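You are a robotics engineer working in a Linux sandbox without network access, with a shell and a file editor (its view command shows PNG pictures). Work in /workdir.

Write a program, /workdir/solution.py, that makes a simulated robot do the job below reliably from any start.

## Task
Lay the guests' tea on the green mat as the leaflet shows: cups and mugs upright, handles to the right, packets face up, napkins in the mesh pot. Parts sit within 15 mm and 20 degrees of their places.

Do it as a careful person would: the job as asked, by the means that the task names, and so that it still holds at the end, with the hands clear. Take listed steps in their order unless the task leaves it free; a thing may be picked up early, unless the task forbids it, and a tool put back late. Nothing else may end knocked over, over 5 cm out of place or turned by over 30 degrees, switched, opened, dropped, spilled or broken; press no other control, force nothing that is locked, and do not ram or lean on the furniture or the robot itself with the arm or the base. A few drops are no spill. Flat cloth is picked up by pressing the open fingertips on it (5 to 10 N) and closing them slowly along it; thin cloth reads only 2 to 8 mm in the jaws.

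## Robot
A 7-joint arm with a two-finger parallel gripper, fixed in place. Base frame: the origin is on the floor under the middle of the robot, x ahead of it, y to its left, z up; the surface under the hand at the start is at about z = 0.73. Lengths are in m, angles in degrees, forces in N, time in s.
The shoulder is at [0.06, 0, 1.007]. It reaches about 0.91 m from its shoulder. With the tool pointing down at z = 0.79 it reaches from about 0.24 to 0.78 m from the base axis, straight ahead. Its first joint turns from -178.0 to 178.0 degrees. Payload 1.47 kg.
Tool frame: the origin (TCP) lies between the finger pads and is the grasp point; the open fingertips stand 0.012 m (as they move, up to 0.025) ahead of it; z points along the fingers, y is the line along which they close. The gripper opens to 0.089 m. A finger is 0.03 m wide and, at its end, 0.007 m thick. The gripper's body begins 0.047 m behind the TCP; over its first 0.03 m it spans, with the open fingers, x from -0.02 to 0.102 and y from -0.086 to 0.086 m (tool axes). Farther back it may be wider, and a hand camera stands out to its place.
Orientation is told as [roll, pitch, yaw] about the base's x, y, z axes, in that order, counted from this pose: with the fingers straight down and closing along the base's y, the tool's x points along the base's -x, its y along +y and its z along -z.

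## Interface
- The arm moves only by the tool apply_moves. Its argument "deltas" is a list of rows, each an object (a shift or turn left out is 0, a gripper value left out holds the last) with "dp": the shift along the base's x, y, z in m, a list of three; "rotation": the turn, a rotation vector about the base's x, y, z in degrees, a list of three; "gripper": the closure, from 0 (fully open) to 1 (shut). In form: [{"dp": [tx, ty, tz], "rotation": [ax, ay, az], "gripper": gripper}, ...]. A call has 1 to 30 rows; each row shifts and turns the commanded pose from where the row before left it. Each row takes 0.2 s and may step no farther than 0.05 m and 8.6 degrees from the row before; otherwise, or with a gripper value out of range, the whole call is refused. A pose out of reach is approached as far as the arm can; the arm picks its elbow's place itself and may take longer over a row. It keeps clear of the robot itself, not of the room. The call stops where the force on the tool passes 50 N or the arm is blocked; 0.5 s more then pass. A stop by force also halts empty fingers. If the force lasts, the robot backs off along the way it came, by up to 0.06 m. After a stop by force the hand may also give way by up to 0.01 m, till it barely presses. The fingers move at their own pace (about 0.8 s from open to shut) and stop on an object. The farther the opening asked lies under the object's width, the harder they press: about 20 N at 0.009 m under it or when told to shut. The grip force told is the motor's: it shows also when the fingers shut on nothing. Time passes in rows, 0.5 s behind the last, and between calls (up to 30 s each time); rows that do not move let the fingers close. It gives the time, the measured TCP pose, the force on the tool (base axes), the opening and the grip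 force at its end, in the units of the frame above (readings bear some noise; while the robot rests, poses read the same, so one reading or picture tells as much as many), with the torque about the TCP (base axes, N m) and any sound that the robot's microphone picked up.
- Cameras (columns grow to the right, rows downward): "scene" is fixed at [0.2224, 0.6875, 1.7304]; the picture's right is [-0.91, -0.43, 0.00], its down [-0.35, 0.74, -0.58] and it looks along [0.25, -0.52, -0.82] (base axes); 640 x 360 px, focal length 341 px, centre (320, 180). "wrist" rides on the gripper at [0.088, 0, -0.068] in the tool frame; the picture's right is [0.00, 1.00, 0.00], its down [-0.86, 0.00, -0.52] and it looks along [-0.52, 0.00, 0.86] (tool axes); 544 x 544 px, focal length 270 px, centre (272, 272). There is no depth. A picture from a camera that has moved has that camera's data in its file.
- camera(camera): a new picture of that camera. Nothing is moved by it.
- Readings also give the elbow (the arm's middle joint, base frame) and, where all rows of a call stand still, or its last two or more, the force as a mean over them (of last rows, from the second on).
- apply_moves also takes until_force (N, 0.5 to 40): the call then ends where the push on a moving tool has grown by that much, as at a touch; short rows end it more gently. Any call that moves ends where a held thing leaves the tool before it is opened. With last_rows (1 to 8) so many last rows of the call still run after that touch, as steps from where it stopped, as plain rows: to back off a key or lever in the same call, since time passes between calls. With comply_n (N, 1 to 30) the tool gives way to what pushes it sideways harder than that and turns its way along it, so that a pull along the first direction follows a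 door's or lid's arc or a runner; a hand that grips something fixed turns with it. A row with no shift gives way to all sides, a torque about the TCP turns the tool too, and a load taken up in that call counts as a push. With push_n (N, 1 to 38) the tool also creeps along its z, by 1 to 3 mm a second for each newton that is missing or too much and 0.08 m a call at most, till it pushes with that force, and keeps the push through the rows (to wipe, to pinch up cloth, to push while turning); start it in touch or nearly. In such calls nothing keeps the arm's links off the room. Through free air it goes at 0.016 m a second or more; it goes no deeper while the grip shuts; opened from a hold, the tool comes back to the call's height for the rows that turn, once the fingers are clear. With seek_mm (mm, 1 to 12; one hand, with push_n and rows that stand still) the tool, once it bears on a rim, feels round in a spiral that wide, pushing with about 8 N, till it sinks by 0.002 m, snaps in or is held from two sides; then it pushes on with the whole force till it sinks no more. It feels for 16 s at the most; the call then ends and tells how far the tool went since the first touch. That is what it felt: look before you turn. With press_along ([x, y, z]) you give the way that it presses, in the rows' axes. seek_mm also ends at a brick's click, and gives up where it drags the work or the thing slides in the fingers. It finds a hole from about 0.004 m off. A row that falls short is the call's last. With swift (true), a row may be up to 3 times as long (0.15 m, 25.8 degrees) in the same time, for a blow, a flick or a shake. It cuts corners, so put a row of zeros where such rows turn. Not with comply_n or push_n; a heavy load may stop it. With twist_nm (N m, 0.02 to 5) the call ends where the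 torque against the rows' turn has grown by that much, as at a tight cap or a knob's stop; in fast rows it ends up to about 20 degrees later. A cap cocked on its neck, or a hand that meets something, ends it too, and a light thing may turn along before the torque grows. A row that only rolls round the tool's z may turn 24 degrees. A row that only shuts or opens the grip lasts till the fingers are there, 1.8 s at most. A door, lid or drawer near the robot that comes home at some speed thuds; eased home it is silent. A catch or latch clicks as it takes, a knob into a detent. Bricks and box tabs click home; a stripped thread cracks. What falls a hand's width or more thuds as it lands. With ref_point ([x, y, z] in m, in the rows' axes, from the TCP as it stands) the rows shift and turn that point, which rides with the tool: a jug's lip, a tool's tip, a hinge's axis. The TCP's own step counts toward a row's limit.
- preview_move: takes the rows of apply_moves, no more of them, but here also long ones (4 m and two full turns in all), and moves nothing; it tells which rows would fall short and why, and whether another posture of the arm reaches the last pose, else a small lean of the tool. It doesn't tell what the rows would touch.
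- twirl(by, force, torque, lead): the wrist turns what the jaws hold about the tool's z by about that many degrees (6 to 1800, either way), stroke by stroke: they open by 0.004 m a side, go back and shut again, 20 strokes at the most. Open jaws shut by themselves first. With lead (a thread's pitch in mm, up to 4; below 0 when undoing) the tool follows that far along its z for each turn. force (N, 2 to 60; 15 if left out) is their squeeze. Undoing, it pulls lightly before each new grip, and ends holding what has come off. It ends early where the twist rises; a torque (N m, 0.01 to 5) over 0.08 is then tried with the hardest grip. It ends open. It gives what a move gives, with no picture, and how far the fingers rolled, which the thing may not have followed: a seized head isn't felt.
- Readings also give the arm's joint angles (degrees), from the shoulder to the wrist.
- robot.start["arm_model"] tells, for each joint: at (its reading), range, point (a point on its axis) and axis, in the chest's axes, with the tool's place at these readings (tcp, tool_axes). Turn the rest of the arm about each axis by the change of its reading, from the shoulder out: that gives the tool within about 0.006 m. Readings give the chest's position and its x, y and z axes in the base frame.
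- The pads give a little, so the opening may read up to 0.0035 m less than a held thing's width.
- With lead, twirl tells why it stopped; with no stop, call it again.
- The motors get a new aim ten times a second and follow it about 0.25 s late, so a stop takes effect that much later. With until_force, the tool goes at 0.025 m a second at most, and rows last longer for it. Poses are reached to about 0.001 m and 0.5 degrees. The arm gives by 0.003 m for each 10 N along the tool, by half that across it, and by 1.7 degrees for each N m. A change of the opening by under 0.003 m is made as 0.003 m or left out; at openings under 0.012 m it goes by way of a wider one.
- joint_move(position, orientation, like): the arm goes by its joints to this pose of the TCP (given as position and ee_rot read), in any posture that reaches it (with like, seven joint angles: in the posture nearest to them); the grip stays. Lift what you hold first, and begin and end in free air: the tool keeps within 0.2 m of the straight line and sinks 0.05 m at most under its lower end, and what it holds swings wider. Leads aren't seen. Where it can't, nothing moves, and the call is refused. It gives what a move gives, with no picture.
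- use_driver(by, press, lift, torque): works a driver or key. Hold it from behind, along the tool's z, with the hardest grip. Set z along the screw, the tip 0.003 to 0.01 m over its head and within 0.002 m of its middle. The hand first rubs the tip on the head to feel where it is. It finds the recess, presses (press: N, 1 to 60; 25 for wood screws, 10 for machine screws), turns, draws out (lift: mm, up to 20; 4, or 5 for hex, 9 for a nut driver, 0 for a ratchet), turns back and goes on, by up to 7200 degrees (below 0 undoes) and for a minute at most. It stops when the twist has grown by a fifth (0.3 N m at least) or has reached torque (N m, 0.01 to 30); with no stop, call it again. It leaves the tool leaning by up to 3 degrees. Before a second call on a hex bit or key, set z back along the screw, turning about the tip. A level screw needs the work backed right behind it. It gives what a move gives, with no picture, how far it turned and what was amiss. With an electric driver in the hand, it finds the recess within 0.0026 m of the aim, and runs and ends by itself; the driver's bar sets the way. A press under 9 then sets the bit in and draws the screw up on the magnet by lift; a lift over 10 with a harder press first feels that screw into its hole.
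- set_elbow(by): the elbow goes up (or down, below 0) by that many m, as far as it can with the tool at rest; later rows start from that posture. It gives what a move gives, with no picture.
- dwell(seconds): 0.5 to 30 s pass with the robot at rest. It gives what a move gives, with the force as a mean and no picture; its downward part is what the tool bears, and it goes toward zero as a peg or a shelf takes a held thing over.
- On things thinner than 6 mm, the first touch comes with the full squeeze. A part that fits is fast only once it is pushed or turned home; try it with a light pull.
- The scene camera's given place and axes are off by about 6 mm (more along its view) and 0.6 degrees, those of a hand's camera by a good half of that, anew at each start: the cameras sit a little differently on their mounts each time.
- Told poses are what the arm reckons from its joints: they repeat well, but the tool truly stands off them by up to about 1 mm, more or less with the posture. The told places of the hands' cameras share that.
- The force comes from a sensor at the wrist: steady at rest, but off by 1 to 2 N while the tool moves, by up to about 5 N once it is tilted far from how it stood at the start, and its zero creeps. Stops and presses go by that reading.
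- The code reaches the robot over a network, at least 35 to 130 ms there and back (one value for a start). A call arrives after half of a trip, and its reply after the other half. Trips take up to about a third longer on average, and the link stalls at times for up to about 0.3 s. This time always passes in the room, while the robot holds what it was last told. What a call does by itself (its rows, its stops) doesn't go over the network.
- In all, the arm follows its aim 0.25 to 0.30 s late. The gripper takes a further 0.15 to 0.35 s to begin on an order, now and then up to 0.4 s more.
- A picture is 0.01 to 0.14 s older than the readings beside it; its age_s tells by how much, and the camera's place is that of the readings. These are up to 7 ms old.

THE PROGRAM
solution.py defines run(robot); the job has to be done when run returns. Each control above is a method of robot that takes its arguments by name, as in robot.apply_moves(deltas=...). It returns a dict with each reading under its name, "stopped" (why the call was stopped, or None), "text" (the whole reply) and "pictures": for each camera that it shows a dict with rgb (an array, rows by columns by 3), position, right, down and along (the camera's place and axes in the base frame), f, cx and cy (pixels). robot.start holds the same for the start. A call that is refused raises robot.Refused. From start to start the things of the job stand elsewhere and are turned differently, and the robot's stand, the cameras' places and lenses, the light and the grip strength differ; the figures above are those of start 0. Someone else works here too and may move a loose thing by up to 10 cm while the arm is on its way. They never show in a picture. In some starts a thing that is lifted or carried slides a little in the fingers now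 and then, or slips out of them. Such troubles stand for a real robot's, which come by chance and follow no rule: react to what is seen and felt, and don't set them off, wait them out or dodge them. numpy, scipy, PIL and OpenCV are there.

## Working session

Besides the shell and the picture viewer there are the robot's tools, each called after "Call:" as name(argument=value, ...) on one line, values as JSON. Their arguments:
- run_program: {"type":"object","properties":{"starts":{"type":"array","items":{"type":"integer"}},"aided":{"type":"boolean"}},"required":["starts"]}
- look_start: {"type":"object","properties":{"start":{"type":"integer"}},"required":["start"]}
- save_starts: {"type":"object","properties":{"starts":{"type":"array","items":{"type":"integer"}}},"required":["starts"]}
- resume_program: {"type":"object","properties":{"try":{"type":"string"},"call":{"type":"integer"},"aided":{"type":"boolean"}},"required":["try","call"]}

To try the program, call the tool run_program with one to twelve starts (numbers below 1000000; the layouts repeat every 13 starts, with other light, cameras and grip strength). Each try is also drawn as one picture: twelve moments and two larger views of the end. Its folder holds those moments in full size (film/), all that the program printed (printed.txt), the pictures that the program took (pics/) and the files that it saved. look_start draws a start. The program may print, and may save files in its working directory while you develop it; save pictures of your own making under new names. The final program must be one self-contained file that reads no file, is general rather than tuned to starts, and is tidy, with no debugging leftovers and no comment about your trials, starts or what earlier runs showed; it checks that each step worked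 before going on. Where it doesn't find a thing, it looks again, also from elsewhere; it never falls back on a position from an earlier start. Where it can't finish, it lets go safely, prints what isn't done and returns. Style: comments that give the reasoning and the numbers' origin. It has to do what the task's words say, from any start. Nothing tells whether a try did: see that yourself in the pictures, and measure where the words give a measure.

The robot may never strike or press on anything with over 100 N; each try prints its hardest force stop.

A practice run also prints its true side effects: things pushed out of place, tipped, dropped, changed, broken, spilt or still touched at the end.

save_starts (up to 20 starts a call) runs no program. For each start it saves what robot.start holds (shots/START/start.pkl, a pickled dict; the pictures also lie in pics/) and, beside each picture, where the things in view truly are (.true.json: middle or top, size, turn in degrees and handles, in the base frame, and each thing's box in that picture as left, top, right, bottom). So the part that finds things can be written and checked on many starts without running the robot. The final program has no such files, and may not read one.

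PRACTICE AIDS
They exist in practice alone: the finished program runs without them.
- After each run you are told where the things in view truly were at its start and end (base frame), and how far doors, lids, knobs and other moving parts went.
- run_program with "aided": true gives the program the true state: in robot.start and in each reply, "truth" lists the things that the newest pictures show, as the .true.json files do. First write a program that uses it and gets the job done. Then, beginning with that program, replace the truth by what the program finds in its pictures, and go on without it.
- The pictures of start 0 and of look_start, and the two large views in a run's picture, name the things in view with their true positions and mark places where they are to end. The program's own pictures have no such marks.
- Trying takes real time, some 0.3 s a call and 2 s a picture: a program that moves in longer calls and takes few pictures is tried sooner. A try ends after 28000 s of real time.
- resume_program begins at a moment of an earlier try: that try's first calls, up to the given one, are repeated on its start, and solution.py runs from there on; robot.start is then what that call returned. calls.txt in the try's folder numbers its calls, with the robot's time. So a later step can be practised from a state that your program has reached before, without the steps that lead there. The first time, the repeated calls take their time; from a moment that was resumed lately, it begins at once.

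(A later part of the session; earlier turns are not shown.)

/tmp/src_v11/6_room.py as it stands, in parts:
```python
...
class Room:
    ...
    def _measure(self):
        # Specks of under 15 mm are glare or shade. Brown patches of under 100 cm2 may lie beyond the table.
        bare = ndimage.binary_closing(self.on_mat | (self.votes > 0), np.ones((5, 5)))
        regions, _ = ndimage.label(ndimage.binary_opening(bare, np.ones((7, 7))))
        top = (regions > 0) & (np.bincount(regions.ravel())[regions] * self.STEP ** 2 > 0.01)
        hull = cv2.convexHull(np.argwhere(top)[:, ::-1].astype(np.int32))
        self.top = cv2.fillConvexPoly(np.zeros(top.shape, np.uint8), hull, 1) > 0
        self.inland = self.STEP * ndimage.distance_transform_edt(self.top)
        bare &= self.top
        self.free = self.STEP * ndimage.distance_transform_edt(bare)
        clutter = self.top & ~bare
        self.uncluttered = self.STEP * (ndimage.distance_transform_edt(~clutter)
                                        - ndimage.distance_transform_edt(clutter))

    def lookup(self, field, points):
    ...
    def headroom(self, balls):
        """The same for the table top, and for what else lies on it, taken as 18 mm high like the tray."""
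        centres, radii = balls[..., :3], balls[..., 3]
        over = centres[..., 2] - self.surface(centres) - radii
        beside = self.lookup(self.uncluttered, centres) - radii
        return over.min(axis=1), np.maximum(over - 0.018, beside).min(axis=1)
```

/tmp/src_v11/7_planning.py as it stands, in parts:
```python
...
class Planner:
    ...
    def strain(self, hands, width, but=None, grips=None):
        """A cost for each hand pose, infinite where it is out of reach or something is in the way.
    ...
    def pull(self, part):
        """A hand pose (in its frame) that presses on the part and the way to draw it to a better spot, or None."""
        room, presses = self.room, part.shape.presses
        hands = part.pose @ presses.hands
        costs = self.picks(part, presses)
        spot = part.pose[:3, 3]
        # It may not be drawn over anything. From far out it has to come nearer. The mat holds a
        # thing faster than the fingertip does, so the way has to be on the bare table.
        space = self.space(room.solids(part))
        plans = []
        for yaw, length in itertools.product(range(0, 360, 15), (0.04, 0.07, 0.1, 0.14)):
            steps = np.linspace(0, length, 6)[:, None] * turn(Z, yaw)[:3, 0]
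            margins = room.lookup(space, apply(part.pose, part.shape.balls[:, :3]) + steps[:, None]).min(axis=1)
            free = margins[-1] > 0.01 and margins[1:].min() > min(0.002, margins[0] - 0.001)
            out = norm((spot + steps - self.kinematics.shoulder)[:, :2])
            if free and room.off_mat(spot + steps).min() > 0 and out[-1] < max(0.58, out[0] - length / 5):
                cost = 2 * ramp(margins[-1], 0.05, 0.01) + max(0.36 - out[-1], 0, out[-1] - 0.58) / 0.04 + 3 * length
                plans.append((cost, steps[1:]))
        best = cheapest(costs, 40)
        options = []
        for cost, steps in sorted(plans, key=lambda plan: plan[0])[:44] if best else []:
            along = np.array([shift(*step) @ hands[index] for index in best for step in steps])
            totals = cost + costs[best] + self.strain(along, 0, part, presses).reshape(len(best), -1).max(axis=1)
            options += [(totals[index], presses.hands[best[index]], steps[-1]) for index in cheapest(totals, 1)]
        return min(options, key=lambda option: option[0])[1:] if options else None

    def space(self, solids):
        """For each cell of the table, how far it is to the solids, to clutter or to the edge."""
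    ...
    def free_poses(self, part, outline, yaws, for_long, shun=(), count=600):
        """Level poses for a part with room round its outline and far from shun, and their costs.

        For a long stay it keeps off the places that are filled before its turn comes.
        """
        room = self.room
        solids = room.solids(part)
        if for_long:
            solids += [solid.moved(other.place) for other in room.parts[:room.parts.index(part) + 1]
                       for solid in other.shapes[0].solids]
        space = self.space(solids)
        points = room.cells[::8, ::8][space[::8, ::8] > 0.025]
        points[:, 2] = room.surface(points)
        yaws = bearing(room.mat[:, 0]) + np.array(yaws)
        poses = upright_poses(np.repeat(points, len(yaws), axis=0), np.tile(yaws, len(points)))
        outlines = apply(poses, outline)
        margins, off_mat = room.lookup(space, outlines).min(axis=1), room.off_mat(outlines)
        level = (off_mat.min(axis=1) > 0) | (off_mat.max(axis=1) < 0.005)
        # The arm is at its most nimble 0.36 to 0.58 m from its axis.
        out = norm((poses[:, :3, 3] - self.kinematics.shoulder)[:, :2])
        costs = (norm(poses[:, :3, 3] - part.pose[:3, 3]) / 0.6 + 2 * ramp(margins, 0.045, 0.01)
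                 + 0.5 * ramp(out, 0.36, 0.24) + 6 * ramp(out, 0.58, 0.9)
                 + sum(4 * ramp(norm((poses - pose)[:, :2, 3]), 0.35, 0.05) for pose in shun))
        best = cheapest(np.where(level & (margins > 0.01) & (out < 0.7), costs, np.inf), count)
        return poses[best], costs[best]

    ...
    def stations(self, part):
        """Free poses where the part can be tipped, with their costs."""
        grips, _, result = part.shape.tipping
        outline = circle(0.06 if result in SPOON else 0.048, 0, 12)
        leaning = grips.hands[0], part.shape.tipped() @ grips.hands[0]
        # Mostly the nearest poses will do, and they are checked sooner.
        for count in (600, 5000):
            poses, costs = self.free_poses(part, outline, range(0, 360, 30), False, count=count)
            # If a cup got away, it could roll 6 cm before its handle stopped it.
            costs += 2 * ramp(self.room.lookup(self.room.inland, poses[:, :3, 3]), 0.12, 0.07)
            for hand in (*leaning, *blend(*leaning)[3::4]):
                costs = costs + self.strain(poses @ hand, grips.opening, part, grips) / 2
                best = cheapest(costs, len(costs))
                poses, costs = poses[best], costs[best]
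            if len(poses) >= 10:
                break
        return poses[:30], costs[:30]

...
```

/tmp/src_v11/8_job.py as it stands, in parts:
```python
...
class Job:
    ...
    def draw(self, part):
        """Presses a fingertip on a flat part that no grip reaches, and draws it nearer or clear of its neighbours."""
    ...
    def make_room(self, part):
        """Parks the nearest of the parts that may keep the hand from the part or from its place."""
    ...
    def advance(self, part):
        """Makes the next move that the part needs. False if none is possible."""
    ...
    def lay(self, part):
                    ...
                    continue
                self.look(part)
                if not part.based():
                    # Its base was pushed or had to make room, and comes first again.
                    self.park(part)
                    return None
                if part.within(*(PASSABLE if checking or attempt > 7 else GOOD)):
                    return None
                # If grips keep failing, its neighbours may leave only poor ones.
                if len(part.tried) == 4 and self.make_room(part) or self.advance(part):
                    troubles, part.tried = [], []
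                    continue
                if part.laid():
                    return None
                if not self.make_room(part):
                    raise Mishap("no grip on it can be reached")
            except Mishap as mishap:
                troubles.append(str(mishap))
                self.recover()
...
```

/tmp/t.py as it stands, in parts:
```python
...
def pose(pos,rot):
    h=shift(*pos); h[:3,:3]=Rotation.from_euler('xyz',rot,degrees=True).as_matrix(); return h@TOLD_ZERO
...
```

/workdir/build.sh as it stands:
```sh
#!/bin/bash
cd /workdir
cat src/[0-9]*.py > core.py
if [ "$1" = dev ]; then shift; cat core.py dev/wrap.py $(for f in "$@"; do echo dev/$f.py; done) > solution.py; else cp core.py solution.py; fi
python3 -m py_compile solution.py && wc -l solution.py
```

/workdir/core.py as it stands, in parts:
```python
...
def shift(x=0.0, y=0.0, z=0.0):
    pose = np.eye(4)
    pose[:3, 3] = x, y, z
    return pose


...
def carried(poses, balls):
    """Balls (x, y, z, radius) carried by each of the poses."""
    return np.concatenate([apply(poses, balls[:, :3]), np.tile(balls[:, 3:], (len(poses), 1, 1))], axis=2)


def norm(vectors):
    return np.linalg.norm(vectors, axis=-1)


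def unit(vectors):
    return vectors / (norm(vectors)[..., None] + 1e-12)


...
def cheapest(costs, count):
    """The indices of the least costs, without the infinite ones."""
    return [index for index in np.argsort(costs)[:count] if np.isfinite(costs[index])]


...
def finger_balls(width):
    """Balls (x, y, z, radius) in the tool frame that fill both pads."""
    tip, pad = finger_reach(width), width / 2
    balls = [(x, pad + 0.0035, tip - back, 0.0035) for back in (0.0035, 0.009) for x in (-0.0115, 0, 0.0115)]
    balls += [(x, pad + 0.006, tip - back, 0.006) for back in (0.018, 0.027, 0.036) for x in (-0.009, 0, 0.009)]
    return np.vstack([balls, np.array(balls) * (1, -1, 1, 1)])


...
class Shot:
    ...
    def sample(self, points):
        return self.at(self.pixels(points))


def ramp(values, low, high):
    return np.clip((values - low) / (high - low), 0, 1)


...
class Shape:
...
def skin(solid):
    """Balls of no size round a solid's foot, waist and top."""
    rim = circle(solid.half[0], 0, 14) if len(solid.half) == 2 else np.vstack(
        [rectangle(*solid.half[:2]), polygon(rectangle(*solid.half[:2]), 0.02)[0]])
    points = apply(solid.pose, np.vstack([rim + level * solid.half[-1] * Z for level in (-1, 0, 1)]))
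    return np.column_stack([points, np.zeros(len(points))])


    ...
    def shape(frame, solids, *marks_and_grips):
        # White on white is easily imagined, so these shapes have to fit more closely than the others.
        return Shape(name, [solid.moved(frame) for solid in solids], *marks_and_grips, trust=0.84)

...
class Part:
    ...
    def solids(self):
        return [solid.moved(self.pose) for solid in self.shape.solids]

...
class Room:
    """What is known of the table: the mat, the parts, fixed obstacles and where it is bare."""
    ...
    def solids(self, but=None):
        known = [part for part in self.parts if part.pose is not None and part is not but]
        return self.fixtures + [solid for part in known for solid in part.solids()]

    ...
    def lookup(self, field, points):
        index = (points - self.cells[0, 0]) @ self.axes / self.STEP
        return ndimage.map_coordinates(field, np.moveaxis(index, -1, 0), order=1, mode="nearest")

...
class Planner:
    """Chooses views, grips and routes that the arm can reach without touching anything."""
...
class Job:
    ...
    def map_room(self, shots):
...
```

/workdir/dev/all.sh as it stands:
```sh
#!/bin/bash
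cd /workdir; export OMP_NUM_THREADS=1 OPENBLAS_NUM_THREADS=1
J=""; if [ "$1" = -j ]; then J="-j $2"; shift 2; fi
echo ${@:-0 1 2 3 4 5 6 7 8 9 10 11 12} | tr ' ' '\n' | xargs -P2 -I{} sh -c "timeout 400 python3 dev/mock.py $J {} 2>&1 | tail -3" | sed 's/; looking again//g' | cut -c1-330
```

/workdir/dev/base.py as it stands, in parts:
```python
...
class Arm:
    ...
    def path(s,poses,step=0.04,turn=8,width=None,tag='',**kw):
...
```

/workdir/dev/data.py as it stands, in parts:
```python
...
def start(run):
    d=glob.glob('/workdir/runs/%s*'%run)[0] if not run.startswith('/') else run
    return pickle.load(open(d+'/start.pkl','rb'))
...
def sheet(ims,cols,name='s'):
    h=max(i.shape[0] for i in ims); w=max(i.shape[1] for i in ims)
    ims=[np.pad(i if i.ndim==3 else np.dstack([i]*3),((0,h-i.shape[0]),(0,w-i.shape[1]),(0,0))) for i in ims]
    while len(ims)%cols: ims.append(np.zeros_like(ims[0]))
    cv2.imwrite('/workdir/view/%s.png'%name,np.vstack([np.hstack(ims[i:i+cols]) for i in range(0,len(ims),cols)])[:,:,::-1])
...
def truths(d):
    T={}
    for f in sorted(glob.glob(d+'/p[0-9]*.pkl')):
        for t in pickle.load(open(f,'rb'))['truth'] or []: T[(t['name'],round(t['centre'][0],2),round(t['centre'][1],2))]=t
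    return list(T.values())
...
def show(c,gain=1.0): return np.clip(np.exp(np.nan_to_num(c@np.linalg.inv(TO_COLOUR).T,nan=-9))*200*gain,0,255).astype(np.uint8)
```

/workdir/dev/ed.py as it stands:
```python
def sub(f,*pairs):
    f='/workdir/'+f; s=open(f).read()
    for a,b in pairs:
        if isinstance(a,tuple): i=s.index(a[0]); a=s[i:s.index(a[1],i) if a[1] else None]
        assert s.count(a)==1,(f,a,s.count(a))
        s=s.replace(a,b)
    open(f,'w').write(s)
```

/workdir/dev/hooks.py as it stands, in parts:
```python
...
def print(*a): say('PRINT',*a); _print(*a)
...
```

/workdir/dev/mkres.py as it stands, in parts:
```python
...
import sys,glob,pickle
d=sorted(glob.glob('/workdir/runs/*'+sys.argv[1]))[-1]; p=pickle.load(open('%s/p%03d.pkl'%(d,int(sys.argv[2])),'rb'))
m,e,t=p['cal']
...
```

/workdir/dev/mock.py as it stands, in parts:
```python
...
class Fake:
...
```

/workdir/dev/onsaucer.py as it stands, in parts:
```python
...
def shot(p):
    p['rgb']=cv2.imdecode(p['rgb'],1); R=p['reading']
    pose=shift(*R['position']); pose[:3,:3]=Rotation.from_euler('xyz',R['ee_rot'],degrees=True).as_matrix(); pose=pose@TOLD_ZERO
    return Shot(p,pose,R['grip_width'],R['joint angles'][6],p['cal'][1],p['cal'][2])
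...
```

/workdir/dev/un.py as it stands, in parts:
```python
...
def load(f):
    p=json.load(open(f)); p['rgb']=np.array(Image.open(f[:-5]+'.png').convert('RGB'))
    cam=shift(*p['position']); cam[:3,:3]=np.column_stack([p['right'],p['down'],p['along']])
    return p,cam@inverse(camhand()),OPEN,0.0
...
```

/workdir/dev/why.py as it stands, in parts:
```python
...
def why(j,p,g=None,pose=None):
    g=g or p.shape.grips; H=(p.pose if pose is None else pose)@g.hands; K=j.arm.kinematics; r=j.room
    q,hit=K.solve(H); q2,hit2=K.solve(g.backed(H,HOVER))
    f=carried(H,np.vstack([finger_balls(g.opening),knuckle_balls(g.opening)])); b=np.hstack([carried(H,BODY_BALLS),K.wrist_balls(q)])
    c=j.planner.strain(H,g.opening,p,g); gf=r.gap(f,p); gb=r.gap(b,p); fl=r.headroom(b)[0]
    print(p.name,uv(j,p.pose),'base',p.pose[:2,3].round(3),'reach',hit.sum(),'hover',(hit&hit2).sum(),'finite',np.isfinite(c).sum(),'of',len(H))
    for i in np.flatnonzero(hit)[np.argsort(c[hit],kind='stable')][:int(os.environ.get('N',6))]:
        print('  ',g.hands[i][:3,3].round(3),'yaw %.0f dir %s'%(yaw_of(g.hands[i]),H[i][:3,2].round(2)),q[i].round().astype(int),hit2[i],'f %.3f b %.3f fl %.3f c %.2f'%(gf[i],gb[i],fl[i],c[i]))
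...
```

```bash
cd /workdir && cat dev/mock.py; grep -l "DRAW" runs/05[0-7]*/log.txt | while read f; do echo $f $(grep -c "DRAW.*True" $f) $(grep "DRAW.*True" $f | awk '{print $2}' | sort | uniq -c | tr '\n' ' '); done | awk '$2>0'
```

```text
# kinematic mock: python3 dev/mock.py [-v] [-j seed] layouts...
import sys,time,warnings,os,copy; sys.path.insert(0,'/workdir/dev'); warnings.simplefilter('ignore')
from data import *
import core
class Fake:
    Refused=RuntimeError
    def __init__(s,st):
        s.start=st; s.K=Kinematics(st); s.q=np.array(st['joint angles'],float); s.aim=pose_of(st); s.w=OPEN; s.obj=0; s.rows=s.calls=0; s.min6=99; s.max3=0
    def rep(s):
        s.calls+=1; p=s.K.forward(s.q[None])[0][0]
        return {'position':p[:3,3].tolist(),'ee_rot':Rotation.from_matrix((p@inverse(TOLD_ZERO))[:3,:3]).as_euler('xyz',degrees=True).tolist(),'joint angles':s.q.tolist(),'grip_width':s.w,'grasp_force':0,'stopped':None}
    def step(s):
        for _ in range(4):
            t,p,a=s.K.forward(s.q[None]); t,p,a=t[0],p[0],a[0]
            e=np.r_[s.aim[:3,3]-t[:3,3],.25*Rotation.from_matrix(s.aim[:3,:3]@t[:3,:3].T).as_rotvec()]
            J=np.hstack([np.cross(a,t[:3,3]-p),.25*a]).T
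            s.q=np.clip(s.q+np.clip(np.degrees(J.T@np.linalg.solve(J@J.T+1e-4*np.eye(6),e)),-10,10),s.K.low-6,s.K.high+6)
        s.min6=min(s.min6,s.q[5]); s.max3=max(s.max3,abs(s.q[2]))
    def apply_moves(s,deltas,until_force=None,**k):
        assert 1<=len(deltas)<=30
        for r in deltas:
            s.rows+=1
            if 'gripper' in r: s.w=max(OPEN*(1-r['gripper']),s.obj); continue
            assert norm(np.array(r['dp']))<.05 and norm(np.array(r.setdefault('rotation',[0,0,0])))<8.6,r
            a=turn(r['rotation'],1.)@s.aim; a[:3,3]=s.aim[:3,3]+r['dp']; s.aim=a; s.step()
        return s.rep()
    def set_elbow(s,by): s.q=s.K.refine(s.aim[None],s.q[None],12)[0][0]; return s.rep()
    def joint_move(s,position,orientation,like):
        s.aim=pose_of({'position':position,'ee_rot':orientation}); s.q=s.K.refine(s.aim[None],np.array([like]),12)[0][0]; return s.rep()
core.print=print
V='-v' in sys.argv
def uv(j,p): q=inverse(j.room.mat)@p; return '(%.2f %.2f %.0f)'%(*q[:2,3],bearing(q[:,0]) if abs(q[2,0])<.5 else bearing(-q[:,2]))
class Mock(Job):
    def survey(s):
        c='/tmp/room_%s.pkl'%s.d[-2:]
        mat,S=survey(s.d,[0,4,5,6,7,8])
        s.room=Room(mat); s.planner=Planner(s.arm,s.room); s.home=viewing(mat[:3,3],bearing(mat[:,0]),0,.4); s.arm.change_posture(s.home)
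        r=s.room
        if os.path.exists(c):
            r.fixtures,r.votes,ps=pickle.load(open(c,'rb')); r._measure()
            for p,(i,q) in zip(r.parts,ps): p.shape,p.pose,p.lost=p.shapes[i],q,False
        else:
            s.real=True; s.map_room(S); s.real=False
            pickle.dump((r.fixtures,r.votes,[(p.shapes.index(p.shape),p.pose) for p in r.parts]),open(c,'wb'))
        s.log=[]; s.pics=0
        if s.rng is not None:
            for p in r.parts:
                if s.rng.random()<.5: s.jump(p)
    def jump(s,p):
        r=s.room
        for _ in range(50):
            a=s.rng.uniform(0,360); d=s.rng.uniform(.04,.1); q=shift(*(d*turn(Z,a)[:3,0]))@p.pose@turn(Z,s.rng.uniform(-25,25))
            pts=apply(q,p.shape.balls[:,:3])
            if min(x.distance(pts).min() for x in r.solids(p))>.01 and r.lookup(r.top.astype(float),pts).min()>.9 and norm(q[:2,3])<.8 and (p.name in('cup','mug') or r.lookup(r.free,pts).min()>0): s.wipe(p); p.pose=q; return
    def wipe(s,p): pass
    def touch(s,goal,force):
        if not s.held and force<=2.5: goal=shift(z=.005 if force==2 else .008)@goal; Job.touch(s,goal,force); return True
        return Job.touch(s,goal,force)
    def draw(s,p):
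        a=uv(s,p.pose); r=Job.draw(s,p)
        if r: s.log.append('DRAW %s %s -> %s %s'%(p.name,a,uv(s,p.pose),s.arm.joints.round())); core.print('draw')
        return r
    real=False
    def recover(s): core.print('mishap',str(sys.exc_info()[1])); Job.recover(s)
    def shoot(s): s.pics+=1
    def finds(s,part,shot,points):
        if s.real: return Job.finds(s,part,shot,points)
        return [(1,part.shape,part.pose)]
    def shows(s,*a): return True
    def face_down(s,*a): return False
    def seize(s,part,grips,hand):
        s.robot.obj=grips.width; Job.seize(s,part,grips,hand); s.robot.obj=0; s.wipe(part)
        q=s.arm.joints
        s.log.append('%s%d %s lean%.0f'%(part.name[:6],(part.shapes+[part.shape]).index(part.shape),uv(s,part.pose),np.degrees(np.arccos(-hand[2,2])))+(' q%s'%q.round().astype(int).tolist() if V else ''))
    def drive(s,path):
        if s.held:
            P=s.held[0]; B=apply(np.array(path)@inverse(s.held[2]),P.shape.balls[:,:3])[...,2].min(axis=1)-s.room.table
            s.carry=' h %.0f/%.0f/%.0f n%d'%(1e3*B[:8].max(),1e3*B.mean(),1e3*B.max(),len(B)); s.H+=B.tolist(); s.H0.append(B[:8].max())
            s.tracks.append((P.name,(np.array(path)@inverse(s.held[2]))[:,:3,3],B))
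        Job.drive(s,path)
    H=[];H0=[];tracks=[]
    def deliver(s,t):
        Job.deliver(s,t); s.log[-1]+=' -> '+uv(s,t)+s.carry+(' q%s'%s.arm.joints.round().astype(int).tolist() if V else '')
_note=Room.note; Room.note=lambda s,shot: shot is None or _note(s,shot)
def one(d,seed=None):
    msgs=[]; core.print=lambda *a:msgs.append(' '.join(a))
    f=Fake(start(d)); j=Mock(f); j.d=d; j.rng=None if seed is None else np.random.default_rng(seed*100+int(d[-2:])); t=time.time()
    try: msgs+=j.work()
    except Mishap as e: msgs.append('FATAL %s'%e)
    from collections import Counter
    print('L%d seed %s grips %d pics %d rows %d calls %d min6 %.0f max3 %.0f h0 %.0f h %.0f/%.0f t %.0f'%(int(d[-2:])%13,seed,len(j.log),j.pics,f.rows,f.calls,f.min6,f.max3,1e3*np.mean(j.H0),1e3*np.mean(j.H),1e3*np.percentile(j.H,90),time.time()-t),dict(Counter(msgs)),[p.name+uv(j,p.pose) for p in j.room.parts if not p.within(*PASSABLE)],flush=True)
    if V: print('\n'.join('   '+l for l in j.log))
    im=np.zeros((500,800,3),np.uint8); im[:]=(40,40,40); r=j.room
    def px(p): q=apply(inverse(r.mat),np.atleast_2d(p)); return np.column_stack([480-q[:,1]*700,330-q[:,0]*700]).astype(np.int32)
    for c in px(r.cells[r.top]): cv2.circle(im,tuple(c.tolist()),1,(40,60,90),-1)
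    for c in px(r.cells[r.top&(r.free==0)]): cv2.circle(im,tuple(c.tolist()),1,(110,110,110),-1)
    for so in r.solids():
        if so.reach<.5: cv2.polylines(im,[cv2.convexHull(px(skin(so)[:,:3]))],True,(255,255,255),1)
    for n,T,B in j.tracks:
        q=px(T)
        for a,b,h in zip(q,q[1:],B[1:]): cv2.line(im,tuple(a.tolist()),tuple(b.tolist()),(0,255,0) if h<.04 else (0,255,255) if h<.07 else (0,128,255) if h<.1 else (0,0,255),1)
    cv2.imwrite('/tmp/track%d.png'%(int(d[-2:])%13),im)
    return j
if __name__=='__main__':
    a=[x for x in sys.argv[1:] if x!='-v']; seed=None
    if a and a[0]=='-j': seed=int(a[1]); a=a[2:]
    for d in SURVEYS:
        if not a or str(int(d[-2:])%13) in a: one(d,seed)
runs/050_start176/log.txt 2 2 spoon
runs/050_start178/log.txt 1 1 spoon
runs/050_start180/log.txt 3 3 purple
runs/050_start183/log.txt 1 1 spoon
runs/053_start176/log.txt 2 2 spoon
runs/056_start186/log.txt 1 1 orange
runs/056_start188/log.txt 5 1 napkins 4 spoon
runs/056_start189/log.txt 2 2 spoon
runs/056_start190/log.txt 2 2 spoon
runs/056_start191/log.txt 1 1 spoon
runs/057_start196/log.txt 1 1 spoon
runs/057_start201/log.txt 5 1 napkins 1 orange 3 spoon
runs/057_start202/log.txt 2 2 spoon
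runs/057_start203/log.txt 1 1 spoon
runs/057_start204/log.txt 1 1 spoon
```

```bash
cd /workdir && cat dev/data.py dev/stuck.py | head -80; grep -n -E "pic [0-9]+ survey" runs/056_start190/log.txt
```

```text
import sys,glob,pickle,numpy as np,cv2
sys.path.insert(0,'/workdir')
def load(run,i):
    d=glob.glob('/workdir/runs/%s*'%run)[0] if not run.startswith('/') else run
    P=pickle.load(open(d+'/p%03d.pkl'%i,'rb')); P['rgb']=cv2.imdecode(P['rgb'],1); return P
def start(run):
    d=glob.glob('/workdir/runs/%s*'%run)[0] if not run.startswith('/') else run
    return pickle.load(open(d+'/start.pkl','rb'))
SURVEYS=sorted(glob.glob('/workdir/runs/01[01]_start*'),key=lambda d:int(d.split('start')[1]))
def sheet(ims,cols,name='s'):
    h=max(i.shape[0] for i in ims); w=max(i.shape[1] for i in ims)
    ims=[np.pad(i if i.ndim==3 else np.dstack([i]*3),((0,h-i.shape[0]),(0,w-i.shape[1]),(0,0))) for i in ims]
    while len(ims)%cols: ims.append(np.zeros_like(ims[0]))
    cv2.imwrite('/workdir/view/%s.png'%name,np.vstack([np.hstack(ims[i:i+cols]) for i in range(0,len(ims),cols)])[:,:,::-1])
from core import *
def pose_of(r):
    p=shift(*r['position']); p[:3,:3]=Rotation.from_euler('xyz',r['ee_rot'],degrees=True).as_matrix(); return p@TOLD_ZERO
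def errs(m): return m if np.ndim(m)==1 else np.r_[m[:3,3],Rotation.from_matrix(m[:3,:3]).as_rotvec(degrees=True),0,0]
def shot(P,mounting=np.eye(4),tint=0.0): return Shot(P,pose_of(P['reading']),P['reading']['grip_width'],P['reading']['joint angles'][6],errs(mounting),tint)
def truths(d):
    T={}
    for f in sorted(glob.glob(d+'/p[0-9]*.pkl')):
        for t in pickle.load(open(f,'rb'))['truth'] or []: T[(t['name'],round(t['centre'][0],2),round(t['centre'][1],2))]=t
    return list(T.values())
def tint_of(S,mat):
    return np.nanmedian(np.concatenate([s.sample(grid(mat,.14,.19,.005)).reshape(-1,3) for s in S]),0)-MAT_COLOUR
def truth_pose(t):
    n=t['name']; y=t['yaw']; c=np.array(t['centre'],float); z=t['foot_top_z'][0]
    if 'packet' in n or 'napkin' in n or 'mat' in n or 'leaflet' in n: y+=90
    if n in('banded cup','banded mug'):
        c[:2]-=np.array([np.cos(np.radians(y)),np.sin(np.radians(y))])*(t['size'][0]-.058)/2
    return shift(c[0],c[1],z)@turn(Z,y)
def survey(d,idx=range(9)):
    mat,mount=pickle.load(open('/tmp/cal.pkl','rb'))[d]
    Ps=[load(d,i) for i in idx]; tint=tint_of([shot(load(d,i),mount) for i in range(4)],mat)
    return mat,[shot(P,mount,tint) for P in Ps]
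def show(c,gain=1.0): return np.clip(np.exp(np.nan_to_num(c@np.linalg.inv(TO_COLOUR).T,nan=-9))*200*gain,0,255).astype(np.uint8)
import sys; sys.argv=sys.argv[:1]; sys.path.insert(0,'/workdir/dev')
from mock import *
d=[d for d in SURVEYS if int(d[-2:])%13==1][0]
f=Fake(start(d)); j=Mock(f); j.d=d; j.rng=None; j.survey()
s=pickle.load(open('/workdir/runs/040_start144/state.pkl','rb'))
for p in j.room.parts[:-2]: p.shape,p.pose=p.shapes[0],p.place
f.q=np.array(s['joint angles']); f.aim=pose_of(s); j.arm._read(f.rep()); j.arm.aim=j.arm.pose
print('route home',j.planner.route(j.home) is not None)
t=time.time(); j.view(j.room.parts[-3].pose[:3,3],.25); print('viewed',j.arm.joints.round(),time.time()-t)
5:  #4 pic 0 survey
8:  #7 pic 1 survey
11:  #10 pic 2 survey
16:  #15 pic 3 survey
23:  #22 pic 4 survey
26:  #25 pic 5 survey
29:  #28 pic 6 survey
32:  #31 pic 7 survey
37:  #36 pic 8 survey
```

```bash
cd /workdir && cat > dev/rmap.py <<'E'
"""rmap.py RUN[:upto]...: the room map as the program builds it"""
import sys; sys.path.insert(0,'/workdir/dev')
from mock import *
def build(d,upto=0):
    n=len(glob.glob(d+'/p[0-9]*.pkl')); Ps=[]
    for i in range(n):
        P=load(d,i)
        if P['tag']!='survey': break
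        Ps.append(P)
    mat,e,t=Ps[-1]['cal']; S=[shot(P,e,t) for P in [Ps[0]]+Ps[4:]]
    j=Job(Fake(start(d))); j.errors,j.tint=e,t; j.room=Room(mat); j.planner=Planner(j.arm,j.room); j.map_room(S)
    return j,S
def ortho(j,S):
    r=j.room; best=np.zeros(r.cells.shape[:2]); img=np.full(r.cells.shape,np.nan)
    for s in S:
        c=s.sample(r.cells); w=np.isfinite(c[...,0])*unit(s.pose[:3,3]-r.cells)[...,2]; img[w>best]=c[w>best]; best=np.maximum(best,w)
    return img
def pic(j,S,k=2):
    r=j.room; im=cv2.resize(show(ortho(j,S),1.6),None,fx=k,fy=k)
    m=cv2.resize((r.free>0).astype(np.uint8),None,fx=k,fy=k,interpolation=cv2.INTER_NEAREST)
    cv2.drawContours(im,cv2.findContours(m,cv2.RETR_LIST,cv2.CHAIN_APPROX_NONE)[0],-1,(0,255,255),1)
    for so in r.solids():
        if so.reach<.5: cv2.polylines(im,[cv2.convexHull((k*((skin(so)[:,:3]-r.cells[0,0])@r.axes/r.STEP)[:,::-1]).astype(np.int32))],True,(255,0,255),1)
    return im[::-1,::-1][k*40:k*250,k*70:k*330].copy()
if __name__=='__main__':
    ims=[]
    for a in sys.argv[1:]:
        d=sorted(glob.glob('/workdir/runs/*'+a))[-1]; j,S=build(d); im=pic(j,S); cv2.putText(im,a,(3,14),0,.5,(255,255,0),1); ims.append(im)
        print(a,[(t['centre'],t['size'],t['yaw']) for t in truths(d) if 'rest' in t['name']][:3])
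    sheet(ims,min(3,len(ims)))
E
python3 dev/rmap.py 056_start184 056_start189 056_start190 056_start193 057_start203 057_start202
```

```text
056_start184 [([0.662, 0.429, 0.735], [0.092, 0.074, 0.011], -87.0)]
056_start189 [([0.574, 0.363, 0.735], [0.092, 0.074, 0.011], -84.0)]
056_start190 [([0.639, 0.398, 0.735], [0.092, 0.074, 0.011], -83.0), ([0.567, 0.361, 0.735], [0.092, 0.074, 0.011], -126.0)]
056_start193 [([0.554, 0.361, 0.735], [0.092, 0.074, 0.011], -83.0)]
057_start203 [([0.639, 0.398, 0.735], [0.092, 0.074, 0.011], -83.0), ([0.561, 0.36, 0.735], [0.092, 0.074, 0.011], -121.0)]
057_start202 [([0.573, 0.363, 0.735], [0.092, 0.074, 0.011], -83.0)]
```

View /workdir/view/s.png

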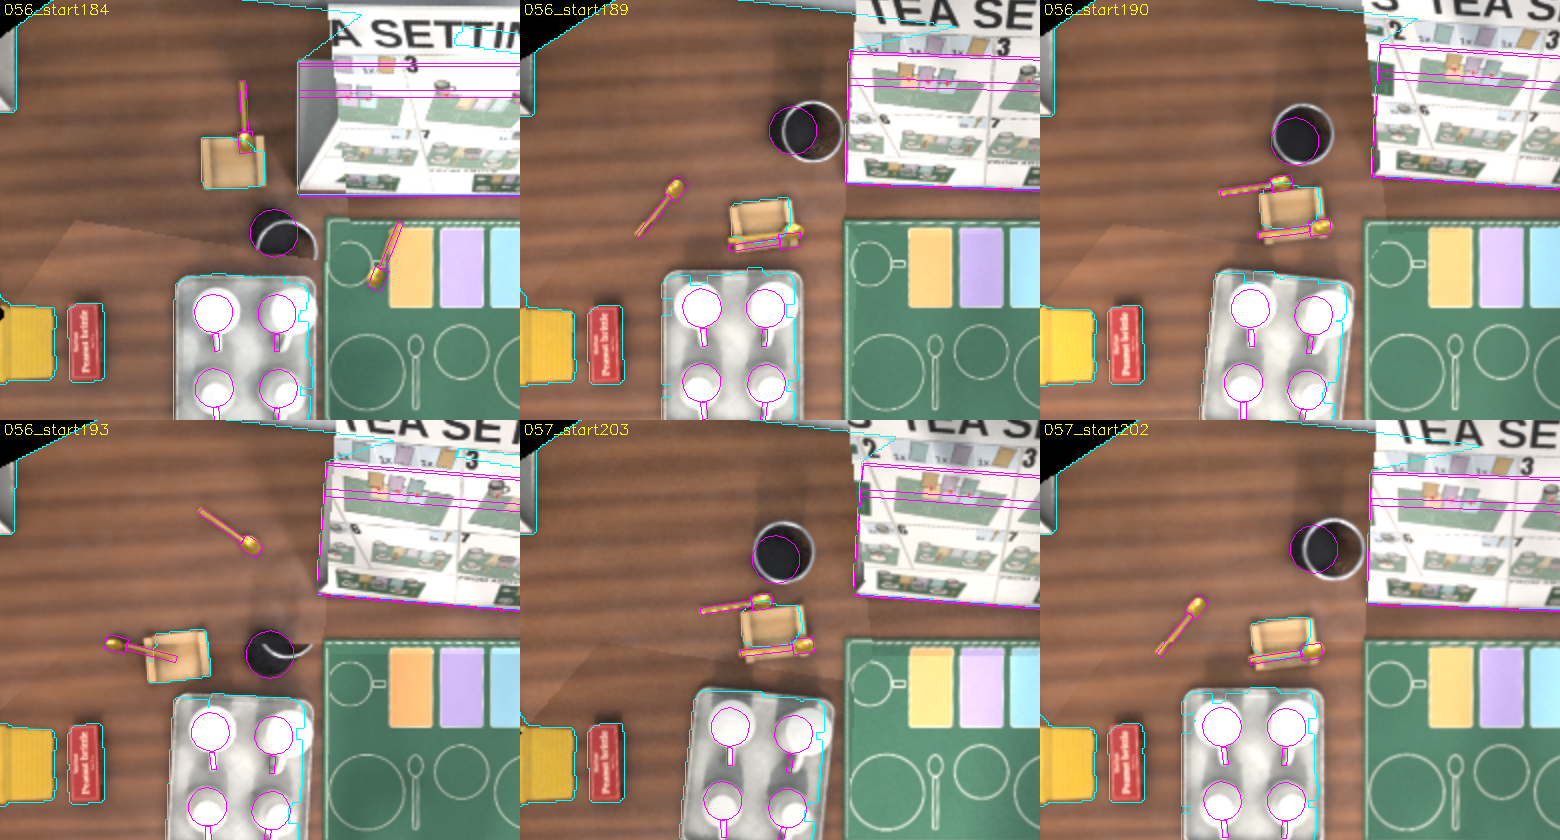

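```bash
cd /workdir && cat > dev/bystand.py <<'E'
"""bystand.py BATCH...: how far things outside the job moved"""
import sys,glob,pickle,numpy as np
JOB=('banded','brass spoon','snack packet','mesh pot','napkin bundle')
for b in sys.argv[1:]:
    for d in sorted(glob.glob('/workdir/runs/%s_start*'%b)):
        first={}; last={}
        for f in sorted(glob.glob(d+'/p[0-9]*.pkl')):
            T=pickle.load(open(f,'rb'))['truth'] or []; names=[t['name'] for t in T]
            for t in T:
                n=t['name']
                if any(k in n for k in JOB) or names.count(n)>1: continue
                first.setdefault(n,t); last[n]=t
        out=[]
        for n in first:
            dd=np.linalg.norm(np.array(first[n]['centre'])-last[n]['centre']); a=abs((first[n].get('yaw',0)-last[n].get('yaw',0)+180)%360-180)
            if dd>.004 or a>3: out.append('%s %.0f mm %.0f deg'%(n,1e3*dd,a))
        if out: print(d[-12:],'L%d'%(int(d.split('start')[1])%13),out)
E
python3 dev/bystand.py 044 045 046 047 048 049 050 051 052 053 054 055 056 057
```

```text
047_start154 L11 ['cup tray 5 mm 1 deg', 'spoon rest 5 mm 4 deg']
047_start156 L0 ['cup tray 20 mm 0 deg']
047_start157 L1 ['cup tray 7 mm 1 deg']
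048_start160 L4 ['cup tray 4 mm 0 deg', 'spoon rest 16 mm 1 deg']
048_start161 L5 ['spoon rest 6 mm 4 deg']
048_start162 L6 ['spoon rest 30 mm 0 deg']
050_start176 L7 ['cup tray 7 mm 2 deg']
053_start176 L7 ['spoon rest 10 mm 0 deg']
056_start190 L8 ['cup tray 20 mm 5 deg', 'spoon rest 81 mm 43 deg']
057_start203 L8 ['cup tray 22 mm 6 deg', 'spoon rest 87 mm 38 deg']
057_start206 L11 ['cup tray 4 mm 0 deg']
```

```bash
cd /workdir && cat dev/ed.py | head -20 && python3 - <<'E'
import sys; sys.path.insert(0,'dev')
from ed import *
sub('src/6_room.py',
("""        bare &= self.top
        self.free = self.STEP * ndimage.distance_transform_edt(bare)
        clutter = self.top & ~bare
        self.uncluttered = self.STEP * (ndimage.distance_transform_edt(~clutter)
                                        - ndimage.distance_transform_edt(clutter))
""","""        self.inland, self.free, self.uncluttered = (
            self.STEP * (ndimage.distance_transform_edt(region) - ndimage.distance_transform_edt(~region))
            for region in (self.top, self.top & bare, ~self.top | bare))
"""),
("""        self.inland = self.STEP * ndimage.distance_transform_edt(self.top)
""","""        # How far each cell is from the table's edge, from that or clutter, and from clutter; below zero beyond.
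"""))
sub('src/7_planning.py',
("""        best = cheapest(costs, 40)
        options = []
        for cost, steps in sorted(plans, key=lambda plan: plan[0])[:44] if best else []:
            along = np.array([shift(*step) @ hands[index] for index in best for step in steps])
            totals = cost + costs[best] + self.strain(along, 0, part, presses).reshape(len(best), -1).max(axis=1)
""","""        best = cheapest(costs, 40)
        options = []
        for cost, steps in sorted(plans, key=lambda plan: plan[0])[:44] if best else []:
            along = np.array([shift(*step) @ hands[index] for index in best for step in steps])
            totals = cost + costs[best] + self.strain(along, 0, part, presses).reshape(len(best), -1).max(axis=1)
            # The fingers would push along any clutter that they came into.
            gaps = room.headroom(carried(along, finger_balls(0)))[1].reshape(len(best), -1)
            totals[gaps.min(axis=1) < np.minimum(0, gaps[:, 0] - 0.001)] = np.inf
"""),
("plans.append((cost, steps[1:]))","plans.append((cost, steps))"))
E
./build.sh; sed -n '/def _measure/,/def lookup/p' src/6_room.py; grep -n "inland\|\.free\b\|uncluttered" src/*.py; python3 dev/mock.py -v 8 | tail -22
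```

```text
def sub(f,*pairs):
    f='/workdir/'+f; s=open(f).read()
    for a,b in pairs:
        if isinstance(a,tuple): i=s.index(a[0]); a=s[i:s.index(a[1],i) if a[1] else None]
        assert s.count(a)==1,(f,a,s.count(a))
        s=s.replace(a,b)
    open(f,'w').write(s)
2117 solution.py
    def _measure(self):
        # Specks of under 15 mm are glare or shade. Brown patches of under 100 cm2 may lie beyond the table.
        bare = ndimage.binary_closing(self.on_mat | (self.votes > 0), np.ones((5, 5)))
        regions, _ = ndimage.label(ndimage.binary_opening(bare, np.ones((7, 7))))
        top = (regions > 0) & (np.bincount(regions.ravel())[regions] * self.STEP ** 2 > 0.01)
        hull = cv2.convexHull(np.argwhere(top)[:, ::-1].astype(np.int32))
        self.top = cv2.fillConvexPoly(np.zeros(top.shape, np.uint8), hull, 1) > 0
        # How far each cell is from the table's edge, from that or clutter, and from clutter; below zero beyond.
        self.inland, self.free, self.uncluttered = (
            self.STEP * (ndimage.distance_transform_edt(region) - ndimage.distance_transform_edt(~region))
            for region in (self.top, self.top & bare, ~self.top | bare))

    def lookup(self, field, points):
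src/6_room.py:101:        self.inland, self.free, self.uncluttered = (
src/6_room.py:133:        beside = self.lookup(self.uncluttered, centres) - radii
src/7_planning.py:71:            room = np.minimum(self.room.lookup(self.room.uncluttered, swept).min(axis=1),
src/7_planning.py:133:        return np.min([self.room.free] + [solid.distance(self.room.cells + 0.012 * Z) for solid in solids], axis=0)
src/7_planning.py:181:            costs += 2 * ramp(self.room.lookup(self.room.inland, poses[:, :3, 3]), 0.12, 0.07)
src/7_planning.py:277:        inland = self.room.lookup(self.room.inland, groups[-1][..., :3].mean(axis=1))
src/7_planning.py:278:        return risks, 1 + (drop / 0.04) ** 2 + 15 * ramp(inland, 0.10, 0.03)
```

```bash
cd /workdir && ls -d runs/01[01]_start*; ls /tmp/room_*.pkl; python3 dev/mock.py -v 8; echo rc $?
```

```text
/tmp/room_13.pkl
/tmp/room_14.pkl
/tmp/room_15.pkl
/tmp/room_16.pkl
/tmp/room_17.pkl
/tmp/room_18.pkl
/tmp/room_19.pkl
/tmp/room_20.pkl
/tmp/room_21.pkl
/tmp/room_22.pkl
/tmp/room_23.pkl
/tmp/room_24.pkl
/tmp/room_25.pkl
rc 0ls: cannot access 'runs/01[01]_start*': No such file or directory
```

```bash
cd /workdir && ls runs | cut -c1-3 | uniq -c | tr '\n' ' '; df -h /workdir | tail -1; mkdir -p keep && for d in runs/056_start* runs/057_start196; do k=keep/$(basename $d); mkdir -p $k; cp $d/start.pkl $d/p00[0-9].pkl $d/p01[0-5].pkl $k/; done
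python3 - <<'E'
import sys; sys.path.insert(0,'dev')
from ed import *
sub('dev/data.py',("SURVEYS=sorted(glob.glob('/workdir/runs/01[01]_start*'),key=lambda d:int(d.split('start')[1]))","LAY=lambda d:int(d.split('start')[1])%13\nSURVEYS=sorted(glob.glob('/workdir/keep/0*_start*'),key=LAY)"),
(("def survey(d","def show("),"""def survey(d,idx=None):
    Ps=[]
    for i in range(16):
        P=load(d,i)
        if P['tag']!='survey': break
        Ps.append(P)
    mat,e,t=Ps[-1]['cal']; return mat,[shot(P,e,t) for P in [Ps[0]]+Ps[4:]]
"""))
s=open('dev/mock.py').read().replace("int(d[-2:])%13","LAY(d)").replace("'/tmp/room_%s.pkl'%s.d[-2:]","'/tmp/room_L%d.pkl'%LAY(s.d)").replace("seed*100+int(d[-2:])","seed*100+LAY(d)"); open('dev/mock.py','w').write(s)
s=open('dev/why.py').read().replace("int(d[-2:])%13","LAY(d)"); open('dev/why.py','w').write(s)
E
time python3 dev/mock.py -v 8 | tail -24 | cut -c1-220
```

```text
     12 030       1 031       1 032       1 033       1 034       6 035       1 036      12 037      12 038      12 039       1 040       1 041       1 042       1 043       1 044       1 045       1 046       6 047       6 048       2 049       8 050       1 051       1 052       1 053       1 054       1 055      12 056      12 057      12 058 /dev/vda        252G   11G   71G  13% /
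   orange0 (0.06 -0.35 -2) lean0 q[-19, 33, -10, 111, 8, 38, -32] -> (0.08 0.07 0) h 44/33/44 n24 q[20, 30, -2, 116, 2, 34, 17]
   purple0 (0.10 -0.45 3) lean0 q[-26, 46, -11, 86, 11, 48, -45] -> (0.08 -0.00 0) h 44/32/44 n24 q[16, 28, -6, 120, 5, 32, 6]
   blue p0 (0.06 -0.27 1) lean0 q[-11, 28, -10, 118, 8, 34, -27] -> (0.08 -0.07 0) h 26/26/26 n11 q[7, 27, -6, 122, 5, 31, -2]
   mug1 (0.01 0.28 173) lean0 q[33, 32, 9, 106, -7, 43, 52] -> (-0.09 0.11 120) h 67/55/67 n15 q[30, 7, 2, 147, 0, 26, 92]
   mug1 (-0.09 0.11 120) lean30 q[43, 11, 2, 139, -42, 47, -41] -> (-0.11 0.15 120) h 51/49/52 n31 q[13, 32, -10, 126, 58, 76, -161]
   mug3 (-0.09 0.11 120) lean30 q[60, 13, -15, 139, -39, 43, -43] -> (-0.10 0.14 120) h 51/49/51 n32 q[11, 31, -8, 126, 57, 75, -160]
   mug0 (-0.09 0.11 -60) lean0 q[20, 5, 11, 147, -2, 28, 93] -> (0.09 -0.15 -90) h 49/48/49 n20 q[0, 24, -8, 120, 6, 35, 79]
   mug1 (0.02 0.38 -178) lean0 q[40, 45, 9, 83, -8, 52, 49] -> (-0.09 0.11 120) h 67/59/67 n20 q[33, 7, -1, 147, 0, 26, 91]
   mug1 (-0.09 0.11 120) lean30 q[46, 11, -1, 139, -42, 46, -41] -> (-0.11 0.15 120) h 51/49/52 n31 q[14, 32, -11, 126, 59, 76, -162]
   mug3 (-0.09 0.11 120) lean30 q[62, 13, -17, 139, -38, 43, -43] -> (-0.10 0.14 120) h 51/49/51 n32 q[11, 31, -8, 126, 57, 75, -160]
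   mug0 (-0.09 0.11 -60) lean0 q[24, 5, 7, 147, -1, 28, -87] -> (0.08 0.17 -90) h 49/47/49 n12 q[24, 33, 3, 107, -2, 41, -62]
   saucer0 (-0.12 -0.25 0) lean45 q[-25, 42, -6, 96, 4, 87, -92] -> (-0.08 0.14 -45) h 36/35/36 n21 q[-5, 20, 11, 137, 58, 50, -59]
   saucer0 (-0.10 -0.41 0) lean45 q[-57, 54, -5, 74, 24, 93, -69] -> (-0.08 -0.10 0) h 36/35/36 n18 q[-39, 21, 5, 134, 40, 61, -65]
   cup1 (-0.10 0.29 170) lean30 q[49, 22, 10, 129, -64, 35, -57] -> (0.07 -0.39 -120) h 67/56/67 n68 q[3, 56, -17, 84, -43, 74, 136]
   cup3 (0.08 -0.36 -120) lean30 q[-53, 39, 16, 100, 26, 51, 62] -> (0.06 -0.39 -120) h 51/49/52 n29 q[0, 56, -13, 84, -46, 75, 137]
   cup0 (0.08 -0.36 60) lean0 q[-40, 34, 12, 104, -10, 43, -83] -> (-0.08 -0.10 -90) h 39/44/57 n30 q[-16, 1, 13, 155, 0, 24, 87]
   cup1 (-0.09 0.39 -180) lean30 q[54, 32, 9, 113, -61, 35, -68] -> (0.07 -0.39 -120) h 67/57/67 n71 q[5, 57, -19, 84, -41, 73, 135]
   cup3 (0.08 -0.36 -120) lean30 q[-52, 39, 14, 100, 27, 51, 61] -> (0.06 -0.39 -120) h 51/49/52 n29 q[-3, 55, -8, 83, -49, 77, 138]
   cup0 (0.08 -0.36 60) lean0 q[-33, 33, 4, 105, -3, 42, 92] -> (-0.08 0.14 -90) h 39/52/84 n35 q[19, 11, 14, 142, -6, 28, -52]
   spoon0 (0.14 0.31 -82) lean15 q[41, 57, -9, 68, 27, 51, 103] -> (-0.08 -0.18 0) h 42/54/84 n33 q[0, 8, -15, 149, -3, 38, -12]
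   spoon0 (0.20 0.37 -81) lean30 q[33, 70, 2, 49, 31, 46, 110] -> (0.01 -0.29 -90) h 42/33/42 n42 q[-26, 31, -8, 114, 35, 58, 32]
   spoon0 (0.01 -0.29 -90) lean15 q[-15, 23, -11, 125, 27, 42, 43] -> (-0.08 0.07 0) h 63/49/84 n22 q[11, 11, 13, 145, 6, 39, 19]
   pot0 (0.27 0.31 0) lean30 q[18, 64, 16, 57, 6, 36, -41] -> (-0.05 -0.00 15) h 62/59/62 n30 q[-10, 2, 13, 151, 61, 32, -125]
   napkin1 (0.23 -0.32 -114) lean45 q[-43, 74, 12, 43, 33, 78, -115] -> (-0.05 -0.00 180) h 30/48/130 n34 q[3, 33, 7, 97, 4, 95, 9]
real	1m39.134s
user	1m36.281s
sys	0m2.175s
```

```bash
cd /workdir && python3 - <<'E'
import sys; sys.path.insert(0,'dev')
from ed import *
sub('src/7_planning.py',
("""            # The fingers would push along any clutter that they came into.
""","""            # The fingers would push along any clutter that they came into; its map may be 5 mm off.
"""),
("gaps.min(axis=1) < np.minimum(0, gaps[:, 0] - 0.001)]","gaps.min(axis=1) < np.clip(gaps[:, 0] - 0.001, -0.005, 0)]"),
("""            # If a cup got away, it could roll 6 cm before its handle stopped it.
            costs += 2 * ramp(self.room.lookup(self.room.inland, poses[:, :3, 3]), 0.12, 0.07)
""",""),
("""        best = cheapest(np.where(level & (margins > 0.01)""","""        # If a cup got away, it could roll 6 cm before its handle stopped it.
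        costs += 2 * ramp(room.lookup(room.inland, poses[:, :3, 3]), 0.12, 0.07)
        best = cheapest(np.where(level & (margins > 0.01)"""))
sub('src/8_job.py',
("""                # If grips keep failing, its neighbours may leave only poor ones.
                if len(part.tried) == 4 and self.make_room(part) or self.advance(part):
""","""                # If grips keep failing, its neighbours or the mat's edge may leave only poor ones.
                if len(part.tried) == 4 and (self.make_room(part) or self.draw(part)) or self.advance(part):
"""))
E
./build.sh; nproc; timeout 570 dev/all.sh
```

```text
2117 solution.py
2
```

```bash
cd /workdir && pkill -f mock.py; (dev/all.sh > /tmp/all.txt 2>&1; echo done >> /tmp/all.txt) & sleep 575; cat /tmp/all.txt
```

```text
L0 seed None grips 26 pics 59 rows 2996 calls 531 min6 20 max3 56 h0 45 h 47/67 t 83 {} []
L1 seed None grips 27 pics 61 rows 3109 calls 554 min6 19 max3 43 h0 49 h 47/67 t 88 {'draw': 1} []
L2 seed None grips 25 pics 57 rows 2953 calls 520 min6 16 max3 66 h0 50 h 49/67 t 56 {} []
L3 seed None grips 24 pics 55 rows 2880 calls 503 min6 19 max3 58 h0 48 h 49/67 t 53 {} []
L4 seed None grips 26 pics 60 rows 2878 calls 516 min6 23 max3 59 h0 44 h 46/67 t 62 {} []
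L5 seed None grips 26 pics 59 rows 2990 calls 539 min6 20 max3 60 h0 45 h 46/67 t 64 {} []
L7 seed None grips 25 pics 56 rows 2957 calls 519 min6 23 max3 66 h0 48 h 50/67 t 75 {'draw': 1} []
L6 seed None grips 27 pics 62 rows 3082 calls 518 min6 20 max3 45 h0 47 h 49/67 t 95 {'draw': 2} []
L8 seed None grips 24 pics 54 rows 2748 calls 471 min6 24 max3 56 h0 49 h 48/67 t 67 {} []
L9 seed None grips 26 pics 59 rows 3024 calls 527 min6 19 max3 50 h0 48 h 48/67 t 80 {'draw': 1} []
L10 seed None grips 25 pics 57 rows 2991 calls 531 min6 13 max3 56 h0 49 h 48/67 t 72 {} []
L11 seed None grips 23 pics 52 rows 2796 calls 498 min6 16 max3 51 h0 49 h 50/67 t 65 {} []
L12 seed None grips 24 pics 55 rows 2948 calls 528 min6 23 max3 48 h0 48 h 48/67 t 76 {} []
done
```

```bash
cd /workdir && rm -rf /tmp/src_v12 && cp -r src /tmp/src_v12 && ./build.sh dev hooks
```

```text
2205 solution.py
```

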